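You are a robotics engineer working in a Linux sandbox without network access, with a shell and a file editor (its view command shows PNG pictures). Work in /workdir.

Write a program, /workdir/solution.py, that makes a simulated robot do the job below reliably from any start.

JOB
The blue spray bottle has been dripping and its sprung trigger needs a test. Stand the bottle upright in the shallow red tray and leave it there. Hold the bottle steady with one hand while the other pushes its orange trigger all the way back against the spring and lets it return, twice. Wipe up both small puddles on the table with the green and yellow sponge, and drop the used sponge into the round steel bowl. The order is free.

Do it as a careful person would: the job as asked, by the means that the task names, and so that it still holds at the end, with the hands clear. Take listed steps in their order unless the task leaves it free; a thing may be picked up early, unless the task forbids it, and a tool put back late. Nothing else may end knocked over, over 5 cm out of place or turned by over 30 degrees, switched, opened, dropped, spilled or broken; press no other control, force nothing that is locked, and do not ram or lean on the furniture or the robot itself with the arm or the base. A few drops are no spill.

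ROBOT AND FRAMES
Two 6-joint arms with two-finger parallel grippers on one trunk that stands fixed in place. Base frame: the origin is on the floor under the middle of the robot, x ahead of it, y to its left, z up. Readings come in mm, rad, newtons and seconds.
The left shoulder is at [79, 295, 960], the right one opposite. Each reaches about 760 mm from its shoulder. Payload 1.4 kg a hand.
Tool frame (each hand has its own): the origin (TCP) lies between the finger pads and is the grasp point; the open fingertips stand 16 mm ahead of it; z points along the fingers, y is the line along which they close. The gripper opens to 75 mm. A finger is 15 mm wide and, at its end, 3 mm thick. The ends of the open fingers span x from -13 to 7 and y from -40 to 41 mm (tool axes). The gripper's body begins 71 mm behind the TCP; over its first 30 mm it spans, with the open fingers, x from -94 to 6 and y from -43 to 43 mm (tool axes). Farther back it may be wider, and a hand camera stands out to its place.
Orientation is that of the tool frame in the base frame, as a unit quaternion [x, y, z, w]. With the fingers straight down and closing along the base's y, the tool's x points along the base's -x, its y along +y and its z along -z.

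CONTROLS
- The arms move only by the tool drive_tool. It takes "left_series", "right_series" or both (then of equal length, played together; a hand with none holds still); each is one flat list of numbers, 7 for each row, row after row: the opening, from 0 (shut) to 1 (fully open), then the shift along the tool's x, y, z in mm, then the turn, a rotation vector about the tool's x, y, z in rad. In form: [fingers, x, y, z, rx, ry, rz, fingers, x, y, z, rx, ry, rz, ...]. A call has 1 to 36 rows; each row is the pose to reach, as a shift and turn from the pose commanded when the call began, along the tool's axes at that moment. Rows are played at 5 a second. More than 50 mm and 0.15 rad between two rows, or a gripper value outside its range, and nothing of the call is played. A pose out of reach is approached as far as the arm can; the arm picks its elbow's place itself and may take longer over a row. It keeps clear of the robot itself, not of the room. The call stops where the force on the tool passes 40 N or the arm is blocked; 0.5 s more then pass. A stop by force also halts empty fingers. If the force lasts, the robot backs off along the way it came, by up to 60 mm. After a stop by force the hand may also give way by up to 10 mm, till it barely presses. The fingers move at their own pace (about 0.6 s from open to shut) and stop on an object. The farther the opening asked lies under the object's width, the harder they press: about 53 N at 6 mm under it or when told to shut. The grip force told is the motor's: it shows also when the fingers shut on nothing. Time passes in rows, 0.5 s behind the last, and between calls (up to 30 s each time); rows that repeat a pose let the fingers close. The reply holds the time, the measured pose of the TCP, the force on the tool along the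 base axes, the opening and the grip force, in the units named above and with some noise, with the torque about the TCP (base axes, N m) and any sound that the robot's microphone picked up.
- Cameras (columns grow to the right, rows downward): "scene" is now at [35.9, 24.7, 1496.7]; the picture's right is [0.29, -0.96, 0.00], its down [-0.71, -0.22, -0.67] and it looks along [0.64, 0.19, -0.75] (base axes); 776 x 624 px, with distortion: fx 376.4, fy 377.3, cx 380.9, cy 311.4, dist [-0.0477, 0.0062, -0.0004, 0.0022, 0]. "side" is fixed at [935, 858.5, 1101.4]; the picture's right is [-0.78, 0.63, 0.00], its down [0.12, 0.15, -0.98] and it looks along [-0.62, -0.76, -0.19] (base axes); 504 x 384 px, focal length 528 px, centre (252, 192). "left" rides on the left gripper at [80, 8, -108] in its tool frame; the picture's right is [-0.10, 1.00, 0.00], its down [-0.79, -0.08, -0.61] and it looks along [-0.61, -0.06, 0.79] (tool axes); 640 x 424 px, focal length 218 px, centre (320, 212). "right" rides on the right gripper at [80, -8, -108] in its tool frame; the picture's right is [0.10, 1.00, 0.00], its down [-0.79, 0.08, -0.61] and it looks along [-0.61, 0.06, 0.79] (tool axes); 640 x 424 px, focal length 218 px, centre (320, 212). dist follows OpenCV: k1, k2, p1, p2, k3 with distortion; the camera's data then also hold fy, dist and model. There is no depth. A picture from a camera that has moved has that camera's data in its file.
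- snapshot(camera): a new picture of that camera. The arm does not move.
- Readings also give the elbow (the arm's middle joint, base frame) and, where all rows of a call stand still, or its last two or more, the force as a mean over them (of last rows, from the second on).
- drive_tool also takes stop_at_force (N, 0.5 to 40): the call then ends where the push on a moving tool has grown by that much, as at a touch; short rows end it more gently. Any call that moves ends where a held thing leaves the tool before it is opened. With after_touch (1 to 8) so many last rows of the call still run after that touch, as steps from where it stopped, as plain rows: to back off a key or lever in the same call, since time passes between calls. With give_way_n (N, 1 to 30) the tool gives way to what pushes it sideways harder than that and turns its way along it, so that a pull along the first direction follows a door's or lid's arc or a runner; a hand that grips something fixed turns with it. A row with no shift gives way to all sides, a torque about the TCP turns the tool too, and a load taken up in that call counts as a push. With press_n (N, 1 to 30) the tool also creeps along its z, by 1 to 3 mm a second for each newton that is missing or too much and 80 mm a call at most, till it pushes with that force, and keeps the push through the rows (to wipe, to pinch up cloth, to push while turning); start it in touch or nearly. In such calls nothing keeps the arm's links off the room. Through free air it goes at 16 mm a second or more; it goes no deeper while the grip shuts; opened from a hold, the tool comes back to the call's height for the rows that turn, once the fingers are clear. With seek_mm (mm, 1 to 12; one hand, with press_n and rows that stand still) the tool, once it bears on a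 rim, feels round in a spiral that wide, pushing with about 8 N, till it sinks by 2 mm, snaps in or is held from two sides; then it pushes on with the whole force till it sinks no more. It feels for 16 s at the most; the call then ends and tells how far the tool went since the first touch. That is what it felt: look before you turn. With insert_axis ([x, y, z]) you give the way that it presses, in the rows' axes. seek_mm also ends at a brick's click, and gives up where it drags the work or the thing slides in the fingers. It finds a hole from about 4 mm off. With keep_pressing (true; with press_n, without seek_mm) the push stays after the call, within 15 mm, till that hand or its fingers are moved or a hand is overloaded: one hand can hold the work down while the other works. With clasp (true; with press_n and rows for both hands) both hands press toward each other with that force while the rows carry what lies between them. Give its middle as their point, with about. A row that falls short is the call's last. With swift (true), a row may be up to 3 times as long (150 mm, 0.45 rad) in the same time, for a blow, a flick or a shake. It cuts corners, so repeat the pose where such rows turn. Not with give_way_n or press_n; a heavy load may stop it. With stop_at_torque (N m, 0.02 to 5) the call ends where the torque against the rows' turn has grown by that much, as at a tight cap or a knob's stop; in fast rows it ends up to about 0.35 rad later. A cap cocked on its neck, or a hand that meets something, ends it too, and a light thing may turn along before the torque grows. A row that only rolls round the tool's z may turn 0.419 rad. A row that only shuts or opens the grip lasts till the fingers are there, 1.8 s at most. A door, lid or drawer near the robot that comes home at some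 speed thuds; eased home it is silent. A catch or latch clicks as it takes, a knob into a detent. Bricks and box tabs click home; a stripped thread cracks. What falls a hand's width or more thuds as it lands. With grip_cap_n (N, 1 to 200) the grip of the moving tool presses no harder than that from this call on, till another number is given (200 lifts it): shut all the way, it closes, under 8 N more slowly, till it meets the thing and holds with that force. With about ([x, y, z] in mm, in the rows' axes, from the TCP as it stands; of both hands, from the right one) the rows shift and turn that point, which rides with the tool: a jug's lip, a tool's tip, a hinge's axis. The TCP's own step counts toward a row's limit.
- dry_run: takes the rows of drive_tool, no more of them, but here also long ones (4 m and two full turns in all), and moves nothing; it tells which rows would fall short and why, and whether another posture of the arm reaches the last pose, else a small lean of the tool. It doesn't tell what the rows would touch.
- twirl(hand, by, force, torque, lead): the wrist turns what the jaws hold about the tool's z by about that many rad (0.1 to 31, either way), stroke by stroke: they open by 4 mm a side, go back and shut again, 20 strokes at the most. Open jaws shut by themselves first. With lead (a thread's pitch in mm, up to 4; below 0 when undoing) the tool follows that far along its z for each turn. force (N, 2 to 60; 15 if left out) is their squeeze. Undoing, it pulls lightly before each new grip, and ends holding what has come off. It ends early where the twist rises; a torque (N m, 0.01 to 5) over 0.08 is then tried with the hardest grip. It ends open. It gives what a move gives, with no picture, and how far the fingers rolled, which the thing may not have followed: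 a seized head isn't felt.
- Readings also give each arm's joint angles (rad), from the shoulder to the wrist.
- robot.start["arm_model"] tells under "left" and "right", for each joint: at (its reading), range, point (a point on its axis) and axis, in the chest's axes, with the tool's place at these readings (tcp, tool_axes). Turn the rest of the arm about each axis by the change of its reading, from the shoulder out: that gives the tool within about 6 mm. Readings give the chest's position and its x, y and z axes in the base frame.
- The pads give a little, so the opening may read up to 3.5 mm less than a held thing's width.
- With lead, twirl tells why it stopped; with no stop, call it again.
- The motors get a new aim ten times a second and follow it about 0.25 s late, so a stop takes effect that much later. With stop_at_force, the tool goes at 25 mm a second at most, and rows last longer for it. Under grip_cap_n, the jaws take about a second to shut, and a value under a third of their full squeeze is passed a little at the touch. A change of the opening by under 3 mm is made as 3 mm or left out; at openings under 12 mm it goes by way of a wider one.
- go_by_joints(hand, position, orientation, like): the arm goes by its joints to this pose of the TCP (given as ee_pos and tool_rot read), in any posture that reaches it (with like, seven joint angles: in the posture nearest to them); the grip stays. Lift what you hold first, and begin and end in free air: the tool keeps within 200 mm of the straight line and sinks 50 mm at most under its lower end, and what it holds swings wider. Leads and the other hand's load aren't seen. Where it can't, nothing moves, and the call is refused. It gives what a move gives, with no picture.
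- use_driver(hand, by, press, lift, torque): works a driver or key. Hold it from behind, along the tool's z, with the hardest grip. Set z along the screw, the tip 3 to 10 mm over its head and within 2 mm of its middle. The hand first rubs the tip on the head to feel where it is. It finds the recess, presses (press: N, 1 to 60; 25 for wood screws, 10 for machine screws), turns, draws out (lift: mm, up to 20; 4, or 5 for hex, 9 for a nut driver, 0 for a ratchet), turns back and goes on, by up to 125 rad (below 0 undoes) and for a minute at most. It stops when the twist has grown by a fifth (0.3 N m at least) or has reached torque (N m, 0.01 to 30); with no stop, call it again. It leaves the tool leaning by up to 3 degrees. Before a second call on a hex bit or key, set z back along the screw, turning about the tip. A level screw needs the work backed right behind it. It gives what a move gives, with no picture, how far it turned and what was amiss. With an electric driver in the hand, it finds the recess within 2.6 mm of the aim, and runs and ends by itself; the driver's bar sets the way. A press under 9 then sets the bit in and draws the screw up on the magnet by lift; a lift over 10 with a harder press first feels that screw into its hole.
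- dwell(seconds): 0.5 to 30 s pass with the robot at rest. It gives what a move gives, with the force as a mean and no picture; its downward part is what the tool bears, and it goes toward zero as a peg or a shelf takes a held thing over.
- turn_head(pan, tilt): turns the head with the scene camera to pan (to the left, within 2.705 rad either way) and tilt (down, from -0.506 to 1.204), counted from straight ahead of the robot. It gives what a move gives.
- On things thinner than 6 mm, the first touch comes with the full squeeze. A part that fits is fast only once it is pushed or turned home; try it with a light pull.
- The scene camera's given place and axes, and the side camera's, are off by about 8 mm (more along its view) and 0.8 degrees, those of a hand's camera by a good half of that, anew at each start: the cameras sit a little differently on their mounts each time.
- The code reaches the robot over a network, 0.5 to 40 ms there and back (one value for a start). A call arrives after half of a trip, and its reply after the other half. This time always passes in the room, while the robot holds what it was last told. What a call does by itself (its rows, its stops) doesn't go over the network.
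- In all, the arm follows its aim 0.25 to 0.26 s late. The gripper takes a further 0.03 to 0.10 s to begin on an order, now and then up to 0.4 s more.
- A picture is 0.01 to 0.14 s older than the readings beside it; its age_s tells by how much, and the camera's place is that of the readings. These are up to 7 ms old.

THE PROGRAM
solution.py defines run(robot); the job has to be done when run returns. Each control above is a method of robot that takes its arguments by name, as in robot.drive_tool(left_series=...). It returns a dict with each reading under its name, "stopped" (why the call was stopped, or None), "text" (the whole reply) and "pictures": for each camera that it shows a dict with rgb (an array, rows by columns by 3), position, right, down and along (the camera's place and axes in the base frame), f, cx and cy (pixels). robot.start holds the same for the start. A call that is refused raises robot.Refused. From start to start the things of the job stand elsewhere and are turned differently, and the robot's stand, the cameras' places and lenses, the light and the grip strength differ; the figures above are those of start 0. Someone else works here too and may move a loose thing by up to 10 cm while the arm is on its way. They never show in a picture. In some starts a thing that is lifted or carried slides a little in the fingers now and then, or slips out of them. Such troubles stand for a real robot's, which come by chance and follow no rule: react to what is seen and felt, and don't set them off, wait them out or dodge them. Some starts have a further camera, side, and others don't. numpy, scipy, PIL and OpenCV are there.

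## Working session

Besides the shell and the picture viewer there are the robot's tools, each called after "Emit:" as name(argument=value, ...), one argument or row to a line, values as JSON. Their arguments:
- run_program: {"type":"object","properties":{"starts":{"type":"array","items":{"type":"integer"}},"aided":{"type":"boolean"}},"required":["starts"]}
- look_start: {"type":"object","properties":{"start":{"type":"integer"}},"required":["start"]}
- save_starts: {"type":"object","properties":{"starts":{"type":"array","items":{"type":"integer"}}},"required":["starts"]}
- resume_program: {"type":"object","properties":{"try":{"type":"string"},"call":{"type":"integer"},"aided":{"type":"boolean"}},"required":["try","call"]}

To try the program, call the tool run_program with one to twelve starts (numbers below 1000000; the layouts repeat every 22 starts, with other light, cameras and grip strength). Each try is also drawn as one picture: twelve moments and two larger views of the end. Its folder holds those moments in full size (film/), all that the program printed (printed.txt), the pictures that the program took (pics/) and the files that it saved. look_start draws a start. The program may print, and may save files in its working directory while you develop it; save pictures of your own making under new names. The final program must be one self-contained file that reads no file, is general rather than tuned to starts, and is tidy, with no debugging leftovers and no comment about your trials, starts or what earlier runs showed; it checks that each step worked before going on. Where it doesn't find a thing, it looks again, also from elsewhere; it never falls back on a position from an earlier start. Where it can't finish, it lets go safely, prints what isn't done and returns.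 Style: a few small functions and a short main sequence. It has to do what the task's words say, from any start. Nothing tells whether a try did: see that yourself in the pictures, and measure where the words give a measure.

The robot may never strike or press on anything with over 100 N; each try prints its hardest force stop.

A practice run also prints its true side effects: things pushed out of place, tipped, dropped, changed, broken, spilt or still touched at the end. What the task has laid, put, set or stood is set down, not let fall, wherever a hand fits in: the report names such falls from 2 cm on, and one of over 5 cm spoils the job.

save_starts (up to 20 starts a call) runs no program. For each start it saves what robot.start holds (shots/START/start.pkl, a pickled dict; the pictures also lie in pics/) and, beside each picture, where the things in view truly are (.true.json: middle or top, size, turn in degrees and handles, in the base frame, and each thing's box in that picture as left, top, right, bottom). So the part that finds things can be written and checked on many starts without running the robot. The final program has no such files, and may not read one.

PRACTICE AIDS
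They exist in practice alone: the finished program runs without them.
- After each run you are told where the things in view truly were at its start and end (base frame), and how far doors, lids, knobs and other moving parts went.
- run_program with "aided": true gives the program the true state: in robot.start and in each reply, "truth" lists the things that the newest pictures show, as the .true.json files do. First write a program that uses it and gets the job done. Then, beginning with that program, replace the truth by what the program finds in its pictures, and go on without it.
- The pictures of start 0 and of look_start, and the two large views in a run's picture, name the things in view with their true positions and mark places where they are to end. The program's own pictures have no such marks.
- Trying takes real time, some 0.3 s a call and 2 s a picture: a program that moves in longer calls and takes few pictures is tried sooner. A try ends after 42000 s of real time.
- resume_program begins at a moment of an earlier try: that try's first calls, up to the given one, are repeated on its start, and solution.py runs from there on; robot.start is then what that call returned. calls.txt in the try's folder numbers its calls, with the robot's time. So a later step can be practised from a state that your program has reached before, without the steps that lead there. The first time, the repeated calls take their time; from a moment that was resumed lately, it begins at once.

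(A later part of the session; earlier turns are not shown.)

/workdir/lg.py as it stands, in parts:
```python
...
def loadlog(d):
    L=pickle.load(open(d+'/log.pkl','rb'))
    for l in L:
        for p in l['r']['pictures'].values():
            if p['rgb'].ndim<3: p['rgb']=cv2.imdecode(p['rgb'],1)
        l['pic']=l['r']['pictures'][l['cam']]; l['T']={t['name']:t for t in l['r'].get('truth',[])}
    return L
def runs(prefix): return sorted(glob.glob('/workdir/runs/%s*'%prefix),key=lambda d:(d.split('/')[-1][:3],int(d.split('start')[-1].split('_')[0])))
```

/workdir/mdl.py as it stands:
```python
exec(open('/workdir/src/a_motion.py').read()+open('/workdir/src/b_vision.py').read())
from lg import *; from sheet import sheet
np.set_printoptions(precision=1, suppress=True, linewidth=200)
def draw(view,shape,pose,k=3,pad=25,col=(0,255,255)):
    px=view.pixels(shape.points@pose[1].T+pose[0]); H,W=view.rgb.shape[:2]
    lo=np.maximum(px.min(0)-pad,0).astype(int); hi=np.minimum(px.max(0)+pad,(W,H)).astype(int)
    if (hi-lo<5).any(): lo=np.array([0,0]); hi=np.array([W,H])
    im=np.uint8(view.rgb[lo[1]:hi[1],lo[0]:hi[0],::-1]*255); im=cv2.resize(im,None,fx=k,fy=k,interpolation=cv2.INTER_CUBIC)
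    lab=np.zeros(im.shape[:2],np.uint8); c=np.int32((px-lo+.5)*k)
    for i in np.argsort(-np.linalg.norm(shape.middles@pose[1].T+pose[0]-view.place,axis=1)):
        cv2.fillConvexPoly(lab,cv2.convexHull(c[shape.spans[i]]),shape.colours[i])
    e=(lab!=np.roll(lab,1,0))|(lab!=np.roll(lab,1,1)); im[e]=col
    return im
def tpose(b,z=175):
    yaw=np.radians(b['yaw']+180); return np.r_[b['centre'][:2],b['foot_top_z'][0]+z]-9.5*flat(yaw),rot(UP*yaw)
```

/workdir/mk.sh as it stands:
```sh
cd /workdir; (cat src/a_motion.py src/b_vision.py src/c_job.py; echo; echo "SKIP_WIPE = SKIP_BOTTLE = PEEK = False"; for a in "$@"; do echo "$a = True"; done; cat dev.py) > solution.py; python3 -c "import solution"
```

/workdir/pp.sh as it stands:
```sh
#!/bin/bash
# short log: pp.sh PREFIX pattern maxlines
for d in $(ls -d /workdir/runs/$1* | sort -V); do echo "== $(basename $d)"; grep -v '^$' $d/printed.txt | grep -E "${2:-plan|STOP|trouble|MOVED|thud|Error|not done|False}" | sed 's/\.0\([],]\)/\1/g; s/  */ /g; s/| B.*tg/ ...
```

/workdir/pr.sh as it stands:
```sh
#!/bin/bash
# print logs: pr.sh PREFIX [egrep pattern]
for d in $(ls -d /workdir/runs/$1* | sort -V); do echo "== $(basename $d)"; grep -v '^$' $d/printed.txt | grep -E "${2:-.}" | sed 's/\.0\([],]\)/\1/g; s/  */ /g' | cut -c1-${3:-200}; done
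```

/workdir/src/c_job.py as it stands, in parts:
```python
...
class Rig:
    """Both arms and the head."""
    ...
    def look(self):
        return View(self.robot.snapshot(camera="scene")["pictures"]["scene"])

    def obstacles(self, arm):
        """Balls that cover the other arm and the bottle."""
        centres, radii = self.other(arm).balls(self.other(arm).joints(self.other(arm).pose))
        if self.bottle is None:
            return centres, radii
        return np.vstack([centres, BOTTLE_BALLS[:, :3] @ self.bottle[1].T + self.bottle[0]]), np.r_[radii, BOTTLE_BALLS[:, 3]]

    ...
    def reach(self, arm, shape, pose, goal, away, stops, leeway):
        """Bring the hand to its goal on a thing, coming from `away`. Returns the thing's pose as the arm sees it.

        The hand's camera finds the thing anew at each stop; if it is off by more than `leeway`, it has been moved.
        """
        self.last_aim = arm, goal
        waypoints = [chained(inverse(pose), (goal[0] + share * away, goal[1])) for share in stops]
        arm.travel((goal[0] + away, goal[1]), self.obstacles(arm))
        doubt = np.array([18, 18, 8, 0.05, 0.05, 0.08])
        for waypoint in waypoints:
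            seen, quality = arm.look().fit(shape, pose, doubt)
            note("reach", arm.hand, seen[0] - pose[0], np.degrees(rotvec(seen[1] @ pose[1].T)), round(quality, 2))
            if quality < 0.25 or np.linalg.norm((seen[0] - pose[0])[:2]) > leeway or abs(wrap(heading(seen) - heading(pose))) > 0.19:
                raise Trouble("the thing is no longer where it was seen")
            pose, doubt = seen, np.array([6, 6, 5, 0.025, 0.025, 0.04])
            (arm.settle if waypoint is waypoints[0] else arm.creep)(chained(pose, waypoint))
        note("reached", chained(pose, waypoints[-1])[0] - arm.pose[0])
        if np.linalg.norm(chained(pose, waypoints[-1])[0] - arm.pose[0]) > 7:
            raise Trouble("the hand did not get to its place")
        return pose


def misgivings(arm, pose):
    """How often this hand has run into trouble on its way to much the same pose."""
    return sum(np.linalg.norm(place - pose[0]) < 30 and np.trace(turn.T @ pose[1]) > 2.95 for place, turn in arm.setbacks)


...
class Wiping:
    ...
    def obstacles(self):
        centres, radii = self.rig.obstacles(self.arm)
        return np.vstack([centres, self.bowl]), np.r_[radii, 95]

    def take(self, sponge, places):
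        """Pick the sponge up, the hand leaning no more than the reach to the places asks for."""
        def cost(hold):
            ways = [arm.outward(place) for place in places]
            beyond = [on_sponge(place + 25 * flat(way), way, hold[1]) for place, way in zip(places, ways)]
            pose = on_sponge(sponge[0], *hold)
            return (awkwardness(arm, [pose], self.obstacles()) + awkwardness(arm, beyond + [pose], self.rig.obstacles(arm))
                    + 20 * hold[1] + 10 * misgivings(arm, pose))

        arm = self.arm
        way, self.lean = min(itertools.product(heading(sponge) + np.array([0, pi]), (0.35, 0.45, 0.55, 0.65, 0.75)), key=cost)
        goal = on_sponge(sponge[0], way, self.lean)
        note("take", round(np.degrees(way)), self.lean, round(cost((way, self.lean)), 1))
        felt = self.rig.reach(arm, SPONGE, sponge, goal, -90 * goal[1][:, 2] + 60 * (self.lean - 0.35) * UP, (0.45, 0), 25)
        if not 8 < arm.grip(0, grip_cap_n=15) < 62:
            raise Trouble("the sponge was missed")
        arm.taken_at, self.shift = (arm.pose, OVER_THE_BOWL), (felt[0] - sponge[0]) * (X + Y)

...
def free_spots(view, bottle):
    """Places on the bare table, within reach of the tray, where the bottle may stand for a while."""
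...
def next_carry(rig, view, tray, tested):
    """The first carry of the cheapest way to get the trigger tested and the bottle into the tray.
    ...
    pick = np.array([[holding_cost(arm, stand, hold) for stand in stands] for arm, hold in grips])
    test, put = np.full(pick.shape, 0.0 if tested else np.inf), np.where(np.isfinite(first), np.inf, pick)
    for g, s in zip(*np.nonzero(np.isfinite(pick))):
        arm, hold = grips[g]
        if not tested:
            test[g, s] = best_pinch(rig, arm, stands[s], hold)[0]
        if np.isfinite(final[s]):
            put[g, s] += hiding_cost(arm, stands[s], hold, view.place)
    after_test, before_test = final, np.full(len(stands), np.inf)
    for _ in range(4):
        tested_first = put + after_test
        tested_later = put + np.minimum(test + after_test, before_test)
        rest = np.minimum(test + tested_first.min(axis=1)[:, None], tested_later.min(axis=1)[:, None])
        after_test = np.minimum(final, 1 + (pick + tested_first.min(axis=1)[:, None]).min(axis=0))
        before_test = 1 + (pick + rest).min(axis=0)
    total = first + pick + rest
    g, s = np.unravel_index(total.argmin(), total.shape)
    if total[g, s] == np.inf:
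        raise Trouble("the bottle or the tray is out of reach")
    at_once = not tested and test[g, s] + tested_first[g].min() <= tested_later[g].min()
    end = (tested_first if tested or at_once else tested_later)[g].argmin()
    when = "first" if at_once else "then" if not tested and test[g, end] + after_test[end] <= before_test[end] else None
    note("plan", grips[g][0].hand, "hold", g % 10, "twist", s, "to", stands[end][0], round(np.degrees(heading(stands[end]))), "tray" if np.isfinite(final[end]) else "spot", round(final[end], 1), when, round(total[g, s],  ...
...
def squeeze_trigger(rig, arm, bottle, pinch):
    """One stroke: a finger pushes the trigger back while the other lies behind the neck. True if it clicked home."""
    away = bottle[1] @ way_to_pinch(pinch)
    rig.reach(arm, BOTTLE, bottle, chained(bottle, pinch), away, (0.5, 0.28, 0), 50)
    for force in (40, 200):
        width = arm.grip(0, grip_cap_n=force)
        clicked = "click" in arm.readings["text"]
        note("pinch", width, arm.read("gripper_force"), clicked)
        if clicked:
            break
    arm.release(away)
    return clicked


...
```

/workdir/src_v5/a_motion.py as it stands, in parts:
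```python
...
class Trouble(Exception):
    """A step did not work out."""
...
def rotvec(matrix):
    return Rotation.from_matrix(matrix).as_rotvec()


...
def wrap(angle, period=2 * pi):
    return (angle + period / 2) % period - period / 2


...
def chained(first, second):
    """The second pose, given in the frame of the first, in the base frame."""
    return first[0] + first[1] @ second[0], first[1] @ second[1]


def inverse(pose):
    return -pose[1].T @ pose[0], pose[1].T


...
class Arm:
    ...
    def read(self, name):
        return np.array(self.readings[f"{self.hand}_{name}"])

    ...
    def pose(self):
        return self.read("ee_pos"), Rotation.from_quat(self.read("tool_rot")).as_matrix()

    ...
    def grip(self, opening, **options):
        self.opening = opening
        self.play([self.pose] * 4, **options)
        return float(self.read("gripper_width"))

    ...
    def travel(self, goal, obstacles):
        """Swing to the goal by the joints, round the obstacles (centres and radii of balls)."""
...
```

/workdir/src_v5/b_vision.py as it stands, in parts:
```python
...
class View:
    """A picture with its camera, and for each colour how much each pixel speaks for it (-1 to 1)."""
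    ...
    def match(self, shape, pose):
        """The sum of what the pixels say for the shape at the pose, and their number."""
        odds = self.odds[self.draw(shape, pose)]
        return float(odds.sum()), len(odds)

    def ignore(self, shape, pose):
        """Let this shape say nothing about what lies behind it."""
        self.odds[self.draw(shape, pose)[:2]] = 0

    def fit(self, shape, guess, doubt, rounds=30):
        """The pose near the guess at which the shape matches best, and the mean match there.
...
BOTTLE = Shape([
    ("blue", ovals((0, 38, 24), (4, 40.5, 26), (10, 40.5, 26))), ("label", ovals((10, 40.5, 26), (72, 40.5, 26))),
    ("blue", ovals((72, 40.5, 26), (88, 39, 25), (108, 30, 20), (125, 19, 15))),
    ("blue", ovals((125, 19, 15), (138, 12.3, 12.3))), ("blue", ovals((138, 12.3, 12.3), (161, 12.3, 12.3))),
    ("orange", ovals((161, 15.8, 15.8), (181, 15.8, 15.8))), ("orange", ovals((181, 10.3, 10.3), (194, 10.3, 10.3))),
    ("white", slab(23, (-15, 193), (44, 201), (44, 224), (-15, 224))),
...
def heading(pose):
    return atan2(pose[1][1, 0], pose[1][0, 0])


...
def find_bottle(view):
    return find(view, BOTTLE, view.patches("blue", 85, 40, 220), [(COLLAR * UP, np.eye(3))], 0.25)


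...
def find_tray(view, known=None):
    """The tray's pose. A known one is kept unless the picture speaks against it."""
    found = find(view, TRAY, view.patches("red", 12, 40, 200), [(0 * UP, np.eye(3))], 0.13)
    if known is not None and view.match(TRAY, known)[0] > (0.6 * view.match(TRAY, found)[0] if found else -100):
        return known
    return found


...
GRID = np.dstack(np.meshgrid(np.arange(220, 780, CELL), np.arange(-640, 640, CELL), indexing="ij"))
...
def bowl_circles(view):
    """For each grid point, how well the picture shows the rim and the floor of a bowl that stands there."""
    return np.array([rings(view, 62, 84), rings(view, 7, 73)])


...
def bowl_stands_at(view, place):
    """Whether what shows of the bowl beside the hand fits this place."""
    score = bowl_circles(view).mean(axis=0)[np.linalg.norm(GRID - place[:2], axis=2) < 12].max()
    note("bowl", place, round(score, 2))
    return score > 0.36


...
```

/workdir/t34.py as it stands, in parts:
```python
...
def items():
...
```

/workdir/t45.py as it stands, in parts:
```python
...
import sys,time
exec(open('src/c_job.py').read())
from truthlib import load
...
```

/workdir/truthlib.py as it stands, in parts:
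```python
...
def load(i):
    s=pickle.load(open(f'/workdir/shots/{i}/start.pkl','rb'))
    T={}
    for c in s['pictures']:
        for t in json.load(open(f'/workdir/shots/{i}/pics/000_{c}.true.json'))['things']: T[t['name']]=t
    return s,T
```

```bash
cd /workdir && python3 - <<'E'
import re
p='src/c_job.py'; s=open(p).read()
s=s.replace("""    after_test, before_test = final, np.full(len(stands), np.inf)
""","""    after_test, before_test = final, np.full(len(stands), np.inf)
    further_carry = np.where(np.isfinite(final), 4, 1)
""")
s=s.replace("np.minimum(final, 1 + (pick","np.minimum(final, further_carry + (pick").replace("before_test = 1 + (pick + rest)","before_test = further_carry + (pick + rest)")
open(p,'w').write(s)
E
cat lg.py; cat > t49.py <<'E'
from mdl import *
exec(open('src/c_job.py').read())
from truthlib import load
import sys
def note(*a): print("  ",*[x for x in a[1:]])
class Rb: start=load(0)[0]
rig=Rig(Rb)
for r in runs(sys.argv[1]):
    L=loadlog(r); sc=[l for l in L if l['cam']=='scene']
    v=View(sc[1]['pic']); b=find_bottle(v); v.ignore(BOTTLE,b); tray=find_tray(v); print(r,b[0],round(np.degrees(heading(b))),tray[0],round(np.degrees(heading(tray))), np.array(free_spots(v,b)).round().tolist())
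    rig.bottle=b; tested=False
    for k in range(4):
        arm,hold,start,end,to_tray,when=next_carry(rig,v,tray,tested); tested|=when is not None; rig.bottle=end
        if tested and to_tray: break
E
python3 t49.py 031
```

```text
import pickle,cv2,numpy as np,glob
def loadlog(d):
    L=pickle.load(open(d+'/log.pkl','rb'))
    for l in L:
        for p in l['r']['pictures'].values():
            if p['rgb'].ndim<3: p['rgb']=cv2.imdecode(p['rgb'],1)
        l['pic']=l['r']['pictures'][l['cam']]; l['T']={t['name']:t for t in l['r'].get('truth',[])}
    return L
def runs(prefix): return sorted(glob.glob('/workdir/runs/%s*'%prefix),key=lambda d:(d.split('/')[-1][:3],int(d.split('start')[-1].split('_')[0])))
/workdir/runs/031_start210 [ 463.7 -280.3  930. ] -82 [521.3 -95.7 760. ] 76 [[464.0, -280.0], [646.0, 132.0]]
   right hold 3 twist 3 to [521.3 -95.7 934. ] 76 tray 0.0 then 0.73 55
/workdir/runs/031_start1003 [ 455.2 -389.9  930. ] 148 [ 495.8 -192.2  760. ] 121 [[455.0, -390.0], [658.0, 130.0], [654.0, 80.0]]
   right hold 9 twist 0 to [ 495.8 -192.2  934. ] 131 tray 0.3 None 5.03 73
   left hold 9 twist 0 to [658. 130. 930.] 160 spot inf then 1.02 73
   left hold 9 twist 0 to [ 495.8 -192.2  934. ] 121 tray 0.0 None 0.0 55
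/workdir/runs/031_start1008 [ 407.9 -356.3  930. ] 81 [ 458.4 -180.7  760. ] 108 [[408.0, -356.0], [596.0, 150.0], [362.0, -42.0], [456.0, -24.0]]
   right hold 2 twist 4 to [456. -24. 930.] 20 spot inf then 2.08 91
   left hold 4 twist 0 to [ 458.4 -180.7  934. ] -72 tray 0.0 None 0.0 73
/workdir/runs/031_start1012 [ 400.5 -104.9  930. ] 2 [540.7 -53.  760. ] 69 [[401.0, -105.0], [680.0, 178.0]]
   right hold 3 twist 0 to [540.7 -53.  934. ] 69 tray 0.0 first 0.04 55
/workdir/runs/031_start1013 [ 443.9 -201.8  930. ] 15 [477.6 -78.5 760. ] 156 [[444.0, -202.0], [430.0, -344.0], [658.0, 142.0], [480.0, -350.0]]
   right hold 3 twist 0 to [477.6 -78.5 934. ] -24 tray 0.0 first 0.27 91
/workdir/runs/031_start1014 [ 498.4 -233.2  930. ] -17 [ 504.8 -111.2  760. ] -163 [[498.0, -233.0], [424.0, -356.0], [656.0, 166.0], [474.0, -358.0], [648.0, 116.0]]
   right hold 2 twist 0 to [ 504.8 -111.2  934. ] 17 tray 0.0 then 0.0 109
```

```bash
cd /workdir && python3 - <<'E'
p='src/b_vision.py'; s=open(p).read()
s=s.replace("""    score = bowl_circles(view).mean(axis=0)[np.linalg.norm(GRID - place[:2], axis=2) < 12].max()
    note("bowl", place, round(score, 2))
    return score > 0.36
""","""    return bowl_circles(view).mean(axis=0)[np.linalg.norm(GRID - place[:2], axis=2) < 12].max() > 0.36
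""")
open(p,'w').write(s)
p='src/c_job.py'; s=open(p).read()
s=s.replace("        width = arm.grip(0, grip_cap_n=force)\n","        arm.grip(0, grip_cap_n=force)\n").replace('note("pinch", width,','note("pinch", arm.read("gripper_width"),')
open(p,'w').write(s)
E
cat > mkfinal.sh <<'E'
cd /workdir; cat src/a_motion.py src/b_vision.py src/c_job.py | grep -vE '^\s*note\(' > solution.py; python3 -c "import solution"; python3 -m pyflakes solution.py 2>/dev/null; wc -l solution.py; md5sum solution.py
E
bash mkfinal.sh; awk 'length>120' solution.py | wc -l; awk 'length>130' solution.py | wc -l; head -c 1500 runs/031_start1012/calls.txt; grep -c click runs/031_start1012/calls.txt; ls runs/031_start1012
```

```text
1064 solution.py
58dc3a8b601899845210a5a2fac8439c  solution.py
22
4
1 1.2 s turn_head
2 1.2 s snapshot
3 3.9 s drive_tool
4 5.4 s drive_tool
5 5.4 s snapshot
6 5.6 s snapshot
7 5.7 s snapshot
8 10.7 s drive_tool
9 10.7 s snapshot
10 12.5 s drive_tool
11 13.2 s drive_tool
12 13.2 s snapshot
13 14.5 s drive_tool
14 15.2 s drive_tool
15 15.9 s drive_tool
16 16.6 s drive_tool
17 17.3 s drive_tool
18 18.0 s drive_tool
19 18.7 s drive_tool
20 20.3 s drive_tool
21 24.8 s drive_tool
22 24.8 s snapshot
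23 27.0 s drive_tool
24 27.7 s drive_tool
25 27.7 s snapshot
26 29.3 s drive_tool
27 30.0 s drive_tool
28 30.7 s drive_tool
29 30.7 s snapshot
30 32.4 s drive_tool
31 33.1 s drive_tool
32 33.8 s drive_tool
33 34.5 s drive_tool
34 36.6 s drive_tool
35 38.0 s drive_tool
36 38.9 s drive_tool
37 40.2 s drive_tool
38 41.1 s drive_tool
39 41.1 s snapshot
40 43.3 s drive_tool
41 44.1 s drive_tool
42 44.8 s drive_tool
43 44.8 s snapshot
44 46.4 s drive_tool
45 47.2 s drive_tool
46 48.0 s drive_tool
47 48.7 s drive_tool
48 48.7 s snapshot
49 50.5 s drive_tool
50 51.2 s drive_tool
51 51.9 s drive_tool
52 52.6 s drive_tool
53 53.4 s drive_tool
54 55.5 s drive_tool
55 56.8 s drive_tool
56 57.7 s drive_tool
57 59.0 s drive_tool
58 63.5 s drive_tool
59 63.5 s snapshot
60 64.7 s drive_tool
61 65.6 s drive_tool
62 66.3 s drive_tool
63 67.0 s drive_tool
64 67.7 s drive_tool
65 67.7 s snapshot
66 68.1 s snapshot
67 69.6 s drive_tool
68 70.5 s drive_tool
69 70.5 s snapshot
70 72.0 s drive_tool
71 72.0 s snapshot
72 73.5 s drive_tool
73 73.5 s snapshot
74 75.0 s drive_tool0
calls.txt
film
film.png
log.pkl
pics
printed.txt
solution.py
```

```bash
cd /workdir && bash mk.sh && tail -c 300 solution.py | head -3; grep -c "SKIP_WIPE = True" solution.py
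```

```text
 traceback; traceback.print_exc(); print(traceback.format_exc())
    for l in LOG:
        for p in l['r']['pictures'].values(): p['rgb'] = cv2.imencode('.png', p['rgb'])[1]
0
```

Emit:
run_program(
  starts=[2002,2003,2004,2005,2006,2007,2008,2009,2010,2011,2012],
)

```text
start 2002: the program ran to its end; ended at 173 s after 145 calls; force stops 0; side effects: none; picture: runs/032_start2002/film.png
truly, at the start (base frame, mm): spray bottle middle [420.0, -103.0, 872.0], turned -177.0 degrees; red scrap tray middle [555.0, -55.0, 771.0], turned -110.0 degrees; glass cleaner bottle trigger middle [451.0, -101.0, 940.0], turned to -0.0 degrees (shut 0.0, open 20.0); sponge middle [469.0, 268.0, 776.0]; rinse bowl middle [536.0, 453.0, 791.0], turned 124.0 degrees; steel dish middle [500.0, -500.0, 771.0], turned -90.0 degrees; pierced flasher leaf middle [501.0, -500.0, 765.0], turned -88.0 degrees; spoilt leaf middle [539.0, -49.0, 765.0], turned -102.0 degrees
truly, at the end (base frame, mm): spray bottle middle [563.0, -43.0, 877.0], turned -112.0 degrees; red scrap tray middle [555.0, -55.0, 771.0], turned -110.0 degrees; glass cleaner bottle trigger middle [574.0, -14.0, 945.0], turned to -0.0 degrees (shut 0.0, open 20.0); sponge middle [535.0, 460.0, 781.0]; rinse bowl middle [536.0, 453.0, 791.0], turned 124.0 degrees; steel dish middle [500.0, -500.0, 771.0], turned -90.0 degrees; pierced flasher leaf middle [501.0, -500.0, 765.0], turned -88.0 degrees
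truly, parts that move: glass cleaner bottle trigger turns from 0 (shut) to 20 (open) degrees: -0 at the start, -0 to 20 on the way, -0 at the end; left tackle box latch turns from 0 (shut) to 80 (open) degrees: -0 at the start, -0 to -0 on the way, -0 at the end

start 2003: the program ran to its end; ended at 163 s after 138 calls; force stops 0; side effects: none; picture: runs/032_start2003/film.png
truly, at the start (base frame, mm): spray bottle middle [453.0, -205.0, 872.0], turned -164.0 degrees; red scrap tray middle [473.0, -83.0, 771.0], turned 156.0 degrees; glass cleaner bottle trigger middle [483.0, -196.0, 940.0], turned to -0.0 degrees (shut 0.0, open 20.0); sponge middle [405.0, 180.0, 776.0]; rinse bowl middle [435.0, 344.0, 791.0], turned 175.0 degrees; steel dish middle [450.0, -550.0, 771.0], turned -90.0 degrees; pierced flasher leaf middle [451.0, -550.0, 765.0], turned -88.0 degrees; spoilt leaf middle [480.0, -67.0, 765.0], turned 164.0 degrees; spoilt leaf middle [466.0, -100.0, 765.0], turned -11.0 degrees
truly, at the end (base frame, mm): spray bottle middle [485.0, -85.0, 877.0], turned 156.0 degrees; red scrap tray middle [473.0, -83.0, 771.0], turned 156.0 degrees; glass cleaner bottle trigger middle [513.0, -97.0, 945.0], turned to -0.0 degrees (shut 0.0, open 20.0); sponge middle [442.0, 350.0, 782.0]; rinse bowl middle [435.0, 344.0, 791.0], turned 175.0 degrees; steel dish middle [450.0, -550.0, 771.0], turned -90.0 degrees; pierced flasher leaf middle [451.0, -550.0, 765.0], turned -88.0 degrees
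truly, parts that move: glass cleaner bottle trigger turns from 0 (shut) to 20 (open) degrees: -0 at the start, -0 to 20 on the way, -0 at the end

start 2004: the program ran to its end; ended at 161 s after 136 calls; force stops 0; side effects: none; picture: runs/032_start2004/film.png
truly, at the start (base frame, mm): spray bottle middle [516.0, -227.0, 872.0], turned 164.0 degrees; red scrap tray middle [507.0, -100.0, 771.0], turned -159.0 degrees; glass cleaner bottle trigger middle [546.0, -236.0, 940.0], turned to -0.0 degrees (shut 0.0, open 20.0); sponge middle [356.0, 116.0, 776.0]; rinse bowl middle [442.0, 424.0, 791.0], turned -62.0 degrees; steel dish middle [450.0, -550.0, 771.0], turned -90.0 degrees; pierced flasher leaf middle [451.0, -550.0, 765.0], turned -88.0 degrees; spoilt leaf middle [501.0, -84.0, 765.0], turned -151.0 degrees; spoilt leaf middle [514.0, -117.0, 765.0], turned 34.0 degrees
truly, at the end (base frame, mm): spray bottle middle [528.0, -89.0, 877.0], turned -158.0 degrees; red scrap tray middle [509.0, -99.0, 771.0], turned -159.0 degrees; glass cleaner bottle trigger middle [556.0, -78.0, 945.0], turned to -0.0 degrees (shut 0.0, open 20.0); sponge middle [448.0, 422.0, 781.0]; rinse bowl middle [442.0, 424.0, 791.0], turned -62.0 degrees; steel dish middle [450.0, -550.0, 771.0], turned -90.0 degrees; pierced flasher leaf middle [451.0, -550.0, 765.0], turned -88.0 degrees
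truly, parts that move: glass cleaner bottle trigger turns from 0 (shut) to 20 (open) degrees: -0 at the start, -0 to 20 on the way, -0 at the end; left tackle box latch turns from 0 (shut) to 80 (open) degrees: -0 at the start, -0 to -0 on the way, -0 at the end

start 2005: the program ran to its end; ended at 220 s after 197 calls; force stops 0; side effects: none; picture: runs/032_start2005/film.png
truly, at the start (base frame, mm): spray bottle middle [443.0, -241.0, 872.0], turned -76.0 degrees; red scrap tray middle [445.0, -55.0, 771.0], turned -23.0 degrees; glass cleaner bottle trigger middle [436.0, -211.0, 940.0], turned to -0.0 degrees (shut 0.0, open 20.0); sponge middle [358.0, 232.0, 776.0]; rinse bowl middle [446.0, 446.0, 791.0], turned -47.0 degrees; steel dish middle [450.0, -500.0, 771.0], turned -90.0 degrees; pierced flasher leaf middle [451.0, -500.0, 765.0], turned -88.0 degrees; spoilt leaf middle [452.0, -38.0, 765.0], turned 171.0 degrees; spoilt leaf middle [438.0, -71.0, 765.0], turned -15.0 degrees; iron stand middle [645.0, -505.0, 787.0], turned -90.0 degrees
truly, at the end (base frame, mm): spray bottle middle [438.0, -53.0, 877.0], turned -23.0 degrees; red scrap tray middle [445.0, -55.0, 771.0], turned -23.0 degrees; glass cleaner bottle trigger middle [410.0, -41.0, 945.0], turned to -0.0 degrees (shut 0.0, open 20.0); sponge middle [448.0, 451.0, 781.0]; rinse bowl middle [446.0, 446.0, 791.0], turned -47.0 degrees; steel dish middle [450.0, -500.0, 771.0], turned -90.0 degrees; pierced flasher leaf middle [451.0, -500.0, 765.0], turned -88.0 degrees
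truly, parts that move: glass cleaner bottle trigger turns from 0 (shut) to 20 (open) degrees: -0 at the start, -0 to 20 on the way, -0 at the end

start 2006: the program ran to its end; ended at 199 s after 169 calls; force stops 0; side effects: none; picture: runs/032_start2006/film.png
truly, at the start (base frame, mm): spray bottle middle [364.0, -263.0, 872.0], turned 76.0 degrees; red scrap tray middle [423.0, -53.0, 771.0], turned 62.0 degrees; glass cleaner bottle trigger middle [357.0, -293.0, 940.0], turned to -0.0 degrees (shut 0.0, open 20.0); sponge middle [400.0, 237.0, 776.0]; rinse bowl middle [438.0, 485.0, 791.0], turned 173.0 degrees; spoilt leaf middle [406.0, -44.0, 765.0], turned -105.0 degrees; spoilt leaf middle [438.0, -61.0, 765.0], turned 70.0 degrees; rough flasher leaf middle [665.0, 334.0, 761.0], turned -70.0 degrees
truly, at the end (base frame, mm): spray bottle middle [422.0, -57.0, 877.0], turned 64.0 degrees; red scrap tray middle [423.0, -53.0, 771.0], turned 62.0 degrees; glass cleaner bottle trigger middle [409.0, -84.0, 945.0], turned to -0.0 degrees (shut 0.0, open 20.0); sponge middle [439.0, 474.0, 782.0]; rinse bowl middle [438.0, 485.0, 791.0], turned 173.0 degrees; steel dish middle [450.0, -500.0, 771.0], turned -90.0 degrees; pierced flasher leaf middle [451.0, -500.0, 765.0], turned -88.0 degrees
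truly, parts that move: glass cleaner bottle trigger turns from 0 (shut) to 20 (open) degrees: -0 at the start, -0 to 20 on the way, -0 at the end

start 2007: the program ran to its end; ended at 216 s after 187 calls; force stops 0; side effects: none; picture: runs/032_start2007/film.png
truly, at the start (base frame, mm): spray bottle middle [444.0, -352.0, 872.0], turned -90.0 degrees; red scrap tray middle [435.0, -86.0, 771.0], turned 141.0 degrees; glass cleaner bottle trigger middle [444.0, -321.0, 940.0], turned to -0.0 degrees (shut 0.0, open 20.0); sponge middle [422.0, 163.0, 776.0]; rinse bowl middle [501.0, 357.0, 791.0], turned 170.0 degrees; steel dish middle [450.0, -550.0, 771.0], turned -90.0 degrees; pierced flasher leaf middle [451.0, -550.0, 765.0], turned -88.0 degrees; spoilt leaf middle [446.0, -73.0, 765.0], turned 149.0 degrees; spoilt leaf middle [423.0, -101.0, 765.0], turned -26.0 degrees
truly, at the end (base frame, mm): spray bottle middle [430.0, -87.0, 877.0], turned -40.0 degrees; red scrap tray middle [435.0, -86.0, 771.0], turned 141.0 degrees; glass cleaner bottle trigger middle [407.0, -67.0, 945.0], turned to -0.0 degrees (shut 0.0, open 20.0); sponge middle [497.0, 360.0, 781.0]; rinse bowl middle [501.0, 357.0, 791.0], turned 170.0 degrees; steel dish middle [450.0, -550.0, 771.0], turned -90.0 degrees; pierced flasher leaf middle [451.0, -550.0, 765.0], turned -88.0 degrees
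truly, parts that move: glass cleaner bottle trigger turns from 0 (shut) to 20 (open) degrees: -0 at the start, -0 to 20 on the way, -0 at the end

start 2008: the program ran to its end; ended at 170 s after 140 calls; force stops 0; side effects: none; picture: runs/032_start2008/film.png
truly, at the start (base frame, mm): spray bottle middle [368.0, -321.0, 872.0], turned 87.0 degrees; red scrap tray middle [373.0, -153.0, 771.0], turned 162.0 degrees; glass cleaner bottle trigger middle [366.0, -351.0, 940.0], turned to -0.0 degrees (shut 0.0, open 20.0); sponge middle [388.0, 119.0, 776.0]; rinse bowl middle [410.0, 340.0, 791.0], turned 168.0 degrees; steel dish middle [400.0, -600.0, 771.0], turned -90.0 degrees; pierced flasher leaf middle [401.0, -600.0, 765.0], turned -88.0 degrees; spoilt leaf middle [378.0, -137.0, 765.0], turned 170.0 degrees; spoilt leaf middle [367.0, -171.0, 765.0], turned -5.0 degrees; iron stand middle [595.0, -605.0, 787.0], turned -90.0 degrees
truly, at the end (base frame, mm): spray bottle middle [377.0, -150.0, 877.0], turned -9.0 degrees; red scrap tray middle [374.0, -152.0, 771.0], turned 162.0 degrees; glass cleaner bottle trigger middle [347.0, -145.0, 945.0], turned to -0.0 degrees (shut 0.0, open 20.0); sponge middle [413.0, 347.0, 781.0]; rinse bowl middle [410.0, 340.0, 791.0], turned 168.0 degrees; steel dish middle [400.0, -600.0, 771.0], turned -90.0 degrees; pierced flasher leaf middle [401.0, -600.0, 765.0], turned -88.0 degrees; spoilt leaf middle [369.0, -170.0, 764.0], turned -3.0 degrees; spoilt leaf middle [379.0, -135.0, 764.0], turned 170.0 degrees
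truly, parts that move: glass cleaner bottle trigger turns from 0 (shut) to 20 (open) degrees: -0 at the start, -0 to 20 on the way, -0 at the end; left tackle box latch turns from 0 (shut) to 80 (open) degrees: -0 at the start, -0 to -0 on the way, -0 at the end

start 2009: the program ran to its end; ended at 188 s after 162 calls; force stops 0; side effects: none; picture: runs/032_start2009/film.png
truly, at the start (base frame, mm): spray bottle middle [452.0, -404.0, 872.0], turned 90.0 degrees; red scrap tray middle [496.0, -139.0, 771.0], turned 99.0 degrees; glass cleaner bottle trigger middle [452.0, -434.0, 940.0], turned to -0.0 degrees (shut 0.0, open 20.0); sponge middle [455.0, 145.0, 776.0]; rinse bowl middle [479.0, 317.0, 791.0], turned -157.0 degrees; steel dish middle [500.0, -600.0, 771.0], turned -90.0 degrees; pierced flasher leaf middle [501.0, -600.0, 765.0], turned -88.0 degrees; spoilt leaf middle [478.0, -142.0, 765.0], turned -68.0 degrees; spoilt leaf middle [513.0, -136.0, 765.0], turned 107.0 degrees
truly, at the end (base frame, mm): spray bottle middle [507.0, -127.0, 877.0], turned -94.0 degrees; red scrap tray middle [498.0, -138.0, 771.0], turned 99.0 degrees; glass cleaner bottle trigger middle [509.0, -97.0, 945.0], turned to -0.0 degrees (shut 0.0, open 20.0); sponge middle [481.0, 320.0, 780.0]; rinse bowl middle [479.0, 317.0, 791.0], turned -157.0 degrees; steel dish middle [500.0, -600.0, 771.0], turned -90.0 degrees; pierced flasher leaf middle [501.0, -600.0, 765.0], turned -88.0 degrees
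truly, parts that move: glass cleaner bottle trigger turns from 0 (shut) to 20 (open) degrees: -0 at the start, -0 to 20 on the way, -0 at the end

start 2010: the program ran to its end; ended at 167 s after 141 calls; force stops 0; side effects: none; picture: runs/032_start2010/film.png
truly, at the start (base frame, mm): spray bottle middle [440.0, -346.0, 872.0], turned 66.0 degrees; red scrap tray middle [410.0, -84.0, 771.0], turned -11.0 degrees; glass cleaner bottle trigger middle [427.0, -374.0, 940.0], turned to -0.0 degrees (shut 0.0, open 20.0); sponge middle [389.0, 169.0, 776.0]; rinse bowl middle [454.0, 399.0, 791.0], turned -176.0 degrees; spoilt leaf middle [407.0, -101.0, 765.0], turned -3.0 degrees; spoilt leaf middle [413.0, -66.0, 765.0], turned -178.0 degrees; marker cap middle [675.0, -96.0, 780.0], turned -169.0 degrees; marker pen middle [666.0, -44.0, 779.0], turned -169.0 degrees
truly, at the end (base frame, mm): spray bottle middle [409.0, -81.0, 877.0], turned -12.0 degrees; red scrap tray middle [410.0, -84.0, 771.0], turned -11.0 degrees; glass cleaner bottle trigger middle [379.0, -74.0, 945.0], turned to -0.0 degrees (shut 0.0, open 20.0); sponge middle [463.0, 400.0, 782.0]; rinse bowl middle [454.0, 399.0, 791.0], turned -176.0 degrees; steel dish middle [450.0, -550.0, 771.0], turned -90.0 degrees; pierced flasher leaf middle [451.0, -550.0, 765.0], turned -88.0 degrees; spoilt leaf middle [407.0, -101.0, 764.0], turned -3.0 degrees
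truly, parts that move: glass cleaner bottle trigger turns from 0 (shut) to 20 (open) degrees: -0 at the start, -0 to 20 on the way, -0 at the end; left tackle box latch turns from 0 (shut) to 80 (open) degrees: -0 at the start, -0 to -0 on the way, -0 at the end

start 2011: the program ran to its end; ended at 164 s after 139 calls; force stops 0; side effects: none; picture: runs/032_start2011/film.png
truly, at the start (base frame, mm): spray bottle middle [501.0, -222.0, 872.0], turned 72.0 degrees; red scrap tray middle [385.0, -79.0, 771.0], turned 15.0 degrees; glass cleaner bottle trigger middle [492.0, -251.0, 940.0], turned to -0.0 degrees (shut 0.0, open 20.0); sponge middle [393.0, 215.0, 776.0]; rinse bowl middle [446.0, 374.0, 791.0], turned -161.0 degrees; steel dish middle [450.0, -550.0, 771.0], turned -90.0 degrees; pierced flasher leaf middle [451.0, -550.0, 765.0], turned -88.0 degrees; spoilt leaf middle [380.0, -61.0, 765.0], turned -152.0 degrees; spoilt leaf middle [390.0, -96.0, 765.0], turned 23.0 degrees
truly, at the end (base frame, mm): spray bottle middle [392.0, -71.0, 877.0], turned 17.0 degrees; red scrap tray middle [385.0, -79.0, 771.0], turned 15.0 degrees; glass cleaner bottle trigger middle [363.0, -79.0, 945.0], turned to -0.0 degrees (shut 0.0, open 20.0); sponge middle [448.0, 380.0, 781.0]; rinse bowl middle [446.0, 374.0, 791.0], turned -161.0 degrees; steel dish middle [450.0, -550.0, 771.0], turned -90.0 degrees; pierced flasher leaf middle [451.0, -550.0, 765.0], turned -88.0 degrees
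truly, parts that move: glass cleaner bottle trigger turns from 0 (shut) to 20 (open) degrees: -0 at the start, -0 to 20 on the way, -0 at the end

start 2012: the program ran to its end; ended at 254 s after 208 calls; force stops 0; side effects: sponge was laid on the spill, not wiped over it; picture: runs/032_start2012/film.png
truly, at the start (base frame, mm): spray bottle middle [461.0, -340.0, 872.0], turned 1.0 degrees; red scrap tray middle [417.0, -115.0, 771.0], turned -149.0 degrees; glass cleaner bottle trigger middle [431.0, -341.0, 940.0], turned to -0.0 degrees (shut 0.0, open 20.0); sponge middle [393.0, 173.0, 776.0]; rinse bowl middle [408.0, 343.0, 791.0], turned 98.0 degrees; spoilt leaf middle [408.0, -100.0, 765.0], turned -141.0 degrees; spoilt leaf middle [427.0, -131.0, 765.0], turned 44.0 degrees; marker cap middle [675.0, -96.0, 780.0], turned -169.0 degrees; marker pen middle [666.0, -44.0, 779.0], turned -169.0 degrees
truly, at the end (base frame, mm): spray bottle middle [422.0, -112.0, 877.0], turned 31.0 degrees; red scrap tray middle [419.0, -114.0, 771.0], turned -149.0 degrees; glass cleaner bottle trigger middle [396.0, -128.0, 945.0], turned to -0.0 degrees (shut 0.0, open 20.0); sponge middle [393.0, 173.0, 776.0]; rinse bowl middle [408.0, 343.0, 791.0], turned 98.0 degrees; steel dish middle [450.0, -550.0, 771.0], turned -90.0 degrees; pierced flasher leaf middle [451.0, -550.0, 765.0], turned -88.0 degrees; spoilt leaf middle [429.0, -130.0, 764.0], turned 44.0 degrees
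truly, parts that move: glass cleaner bottle trigger turns from 0 (shut) to 20 (open) degrees: -0 at the start, -0 to 20 on the way, -0 at the end
```

```bash
cd /workdir && ./pp.sh 032 'STOP|trouble|MOVED|thud|Error|not done|False' 6; ./pp.sh 032 'pinch.*True' 10 | grep -c True; ./pr.sh 032_start2012 | head -30
```

```text
== 032_start2002
== 032_start2003
== 032_start2004
== 032_start2005
== 032_start2006
== 032_start2007
== 032_start2008
== 032_start2009
== 032_start2010
== 032_start2011
== 032_start2012
trouble: the thing is no longer where it was seen
not done: wiping the puddles and putting the sponge in the bowl
22
== 032_start2012
c7 p4 t7 wet [array([463.3, 54.6, 760. ]), array([565.8, 188.4, 760. ])] bowl [422. 354. 760.]
c7 p4 t7 take 6 0.45 9.7
c9 p5 t11 reach left [ -9.6 -24.2 10.5] [-5.4 -1.2 2.7] 0.72
trouble: the thing is no longer where it was seen
c14 p6 t17 wet [array([463.2, 54.7, 760. ]), array([565.9, 188.4, 760. ])] bowl [422. 354. 760.]
c14 p6 t17 take 6 0.75 17.8
c16 p7 t21 reach left [-10.4 -26.4 12.9] [-5.1 -0.8 3.8] 0.45
trouble: the thing is no longer where it was seen
c21 p8 t26 wet [array([463.3, 55. , 760. ]), array([565.8, 188.1, 760. ])] bowl [422. 354. 760.]
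c21 p8 t26 take 6 0.45 19.8
c23 p9 t30 reach left [ -9.3 -24.6 10.9] [-5.1 -1.2 2.9] 0.71
trouble: the thing is no longer where it was seen
c28 p10 t36 wet [array([463.2, 54.7, 760. ]), array([565.7, 188.1, 760. ])] bowl [422. 354. 760.]
c28 p10 t36 take 6 0.75 27.6
c30 p11 t40 reach left [-11.5 -26.6 13.7] [-5.8 -0.8 3. ] 0.47
trouble: the thing is no longer where it was seen
c35 p12 t46 wet [array([463.2, 54.7, 760. ]), array([565.8, 188.2, 760. ])] bowl [422. 354. 760.]
c35 p12 t46 take 6 0.45 29.9
c37 p13 t50 reach left [ -9.1 -24.6 10.2] [-4.9 -1.4 2.9] 0.76
trouble: the thing is no longer where it was seen
c42 p14 t56 wet [array([463.6, 54.6, 760. ]), array([565.9, 188.4, 760. ])] bowl [422. 354. 760.]
c42 p14 t56 take 6 0.75 37.5
c44 p15 t60 reach left [-11.7 -26.8 13.1] [-5.7 -0.8 3.3] 0.47
trouble: the thing is no longer where it was seen
c49 p16 t65 wet [array([463.4, 54.5, 760. ]), array([565.9, 188.3, 760. ])] bowl [422. 354. 760.]
c49 p16 t65 take 6 0.45 39.8
c51 p17 t69 reach left [ -9.1 -24.7 11.2] [-5. -1.1 3. ] 0.75
trouble: the thing is no longer where it was seen
c56 p18 t75 wet [array([463.3, 54.5, 760. ]), array([565.9, 188.1, 760. ])] bowl [422. 354. 760.]
```

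View /workdir/runs/032_start2012/film.png

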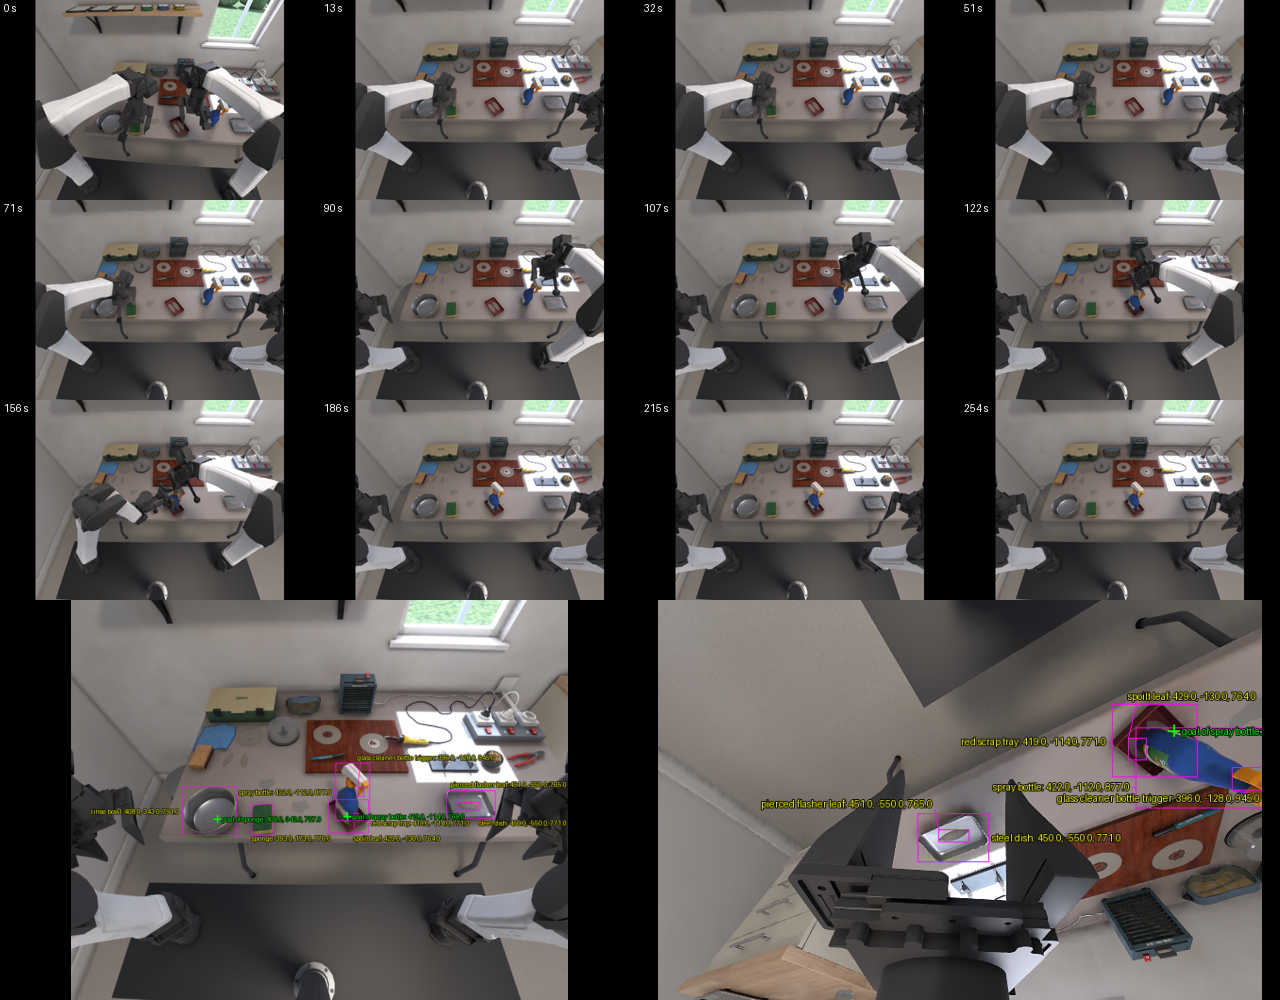

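```bash
cd /workdir && cat > t50.py <<'E'
import re,sys,numpy as np
from lg import runs
D={'sponge':[],'bottle':[],'pinch':[]}
for r in sum([runs(a) for a in sys.argv[1:]],[]):
    try: L=[l for l in open(r+'/printed.txt').read().splitlines() if re.match(r'c\d+ p\d+ t\d+ (reach|pinch|plan|take)',l)]
    except: continue
    kind=None;first=False;seen=set()
    for l in L:
        if ' take ' in l: kind='sponge'; first=True
        elif ' plan ' in l: kind='bottle'; first=True
        elif ' reached' in l: kind='pinch'; first=True
        elif ' reach ' in l:
            m=re.search(r'reach \w+ \[([^\]]*)\] \[([^\]]*)\] (\S+)',l)
            if first and m and kind not in seen:
                d=np.array(m[1].split(),float); a=np.array(m[2].split(),float); seen.add(kind)
                D[kind].append((np.hypot(*d[:2]),abs(d[2]),abs(a[2]),float(m[3]),r[-13:]))
            first=False
for k,v in D.items():
    A=np.array([x[:4] for x in v]); print(k,len(A))
    for j,n in enumerate(['xy','z','yaw','q']): print('  ',n,np.round(np.percentile(A[:,j],[0,10,50,90,100]),2), np.round(np.sort(A[:,j])[-5:],1))
E
python3 t50.py 019 022 025 031 032
```

```text
sponge 43
   xy [ 0.22  2.73  8.6  18.07 26.03] [18.1 18.1 19.3 19.7 26. ]
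   z [ 0.    0.12  2.5   8.62 13.2 ] [ 8.8 10.5 11.2 11.7 13.2]
   yaw [0.1  0.36 1.5  5.3  7.  ] [5.5 5.8 5.8 6.1 7. ]
   q [0.43 0.48 0.77 0.89 0.92] [0.9 0.9 0.9 0.9 0.9]
bottle 40
   xy [ 2.06  4.27 12.11 20.01 24.56] [19.7 22.8 23.5 23.7 24.6]
   z [ 0.    0.29  2.8  11.9  12.7 ] [11.9 11.9 12.  12.4 12.7]
   yaw [0.1  0.4  0.9  2.45 4.6 ] [2.4 2.9 3.8 4.2 4.6]
   q [0.54 0.59 0.64 0.79 0.82] [0.8 0.8 0.8 0.8 0.8]
pinch 40
   xy [ 1.78  5.31 11.13 24.65 35.42] [24.3 27.5 29.1 34.7 35.4]
   z [ 1.7   3.53 11.65 18.78 30.2 ] [18.7 19.5 20.6 27.2 30.2]
   yaw [0.1  0.5  2.25 4.4  5.3 ] [4.4 4.4 4.5 4.8 5.3]
   q [0.51 0.56 0.66 0.73 0.76] [0.7 0.7 0.7 0.7 0.8]
```

```bash
cd /workdir && python3 - <<'E'
p='src/c_job.py'; s=open(p).read()
old=s[s.index("        The hand's camera finds the thing anew at each stop;"):s.index("            pose, doubt = seen, np.array([6, 6, 5")]
new='''        The hand's camera finds the thing anew at each stop. If it is off by more than `leeway`, it may have been moved;
        on a second approach to the same place it is rather the cameras that disagree, and more is allowed.
        """
        self.last_aim = arm, goal
        allowed = 1 + any(np.linalg.norm(place - goal[0]) < 15 for place, _ in arm.setbacks)
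        waypoints = [chained(inverse(pose), (goal[0] + share * away, goal[1])) for share in stops]
        arm.travel((goal[0] + away, goal[1]), self.obstacles(arm))
        doubt = np.array([18, 18, 8, 0.05, 0.05, 0.08])
        for waypoint in waypoints:
            seen, quality = arm.look().fit(shape, pose, doubt)
            note("reach", arm.hand, seen[0] - pose[0], np.degrees(rotvec(seen[1] @ pose[1].T)), round(quality, 2))
            off = np.linalg.norm((seen[0] - pose[0])[:2]) / leeway, abs(wrap(heading(seen) - heading(pose))) / 0.19
            if quality < 0.25 or max(off) > allowed:
                raise Trouble("the thing is no longer where it was seen")
'''
s=s.replace(old,new).replace("(0.45, 0), 25)","(0.45, 0), 30)").replace("+ 20 * hold[1] + 10 * misgivings(arm, pose))","+ 20 * hold[1] + 5 * misgivings(arm, pose))")
open(p,'w').write(s)
E
bash mk.sh; ./pr.sh 032_start2012 | tail -22
```

```text
c174 p47 t205 wet [array([463.3, 54.7, 760. ]), array([565.8, 188.1, 760. ])] bowl [422. 354. 760.]
c174 p47 t205 take 6 0.75 67.4
c176 p48 t209 reach left [-10.8 -27. 13.2] [-5.5 -0.8 3.4] 0.49
trouble: the thing is no longer where it was seen
c181 p49 t215 wet [array([463.2, 54.9, 760. ]), array([565.8, 188.2, 760. ])] bowl [422. 354. 760.]
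c181 p49 t215 take 6 0.45 69.8
c183 p50 t219 reach left [ -9.4 -24.6 10.7] [-5.4 -1.3 2.8] 0.76
trouble: the thing is no longer where it was seen
c188 p51 t225 wet [array([463.4, 54.7, 760. ]), array([565.8, 188. , 760. ])] bowl [422. 354. 760.]
c188 p51 t225 take 6 0.75 77.9
c190 p52 t229 reach left [-11.4 -26.7 13.3] [-5.4 -0.5 3.9] 0.47
trouble: the thing is no longer where it was seen
c195 p53 t234 wet [array([463.4, 54.6, 760. ]), array([565.8, 188.4, 760. ])] bowl [420. 356. 760.]
c195 p53 t234 take 6 0.45 79.0
c197 p54 t238 reach left [ -9.7 -24.5 10.5] [-5.1 -1.3 2.6] 0.74
trouble: the thing is no longer where it was seen
c202 p55 t244 wet [array([463.4, 54.7, 760. ]), array([565.6, 188.1, 760. ])] bowl [422. 354. 760.]
c202 p55 t244 take 6 0.75 87.8
c204 p56 t248 reach left [-10.7 -26.7 12.9] [-5. -0.7 3.6] 0.47
trouble: the thing is no longer where it was seen
not done: wiping the puddles and putting the sponge in the bowl
calls 208 real 399
```

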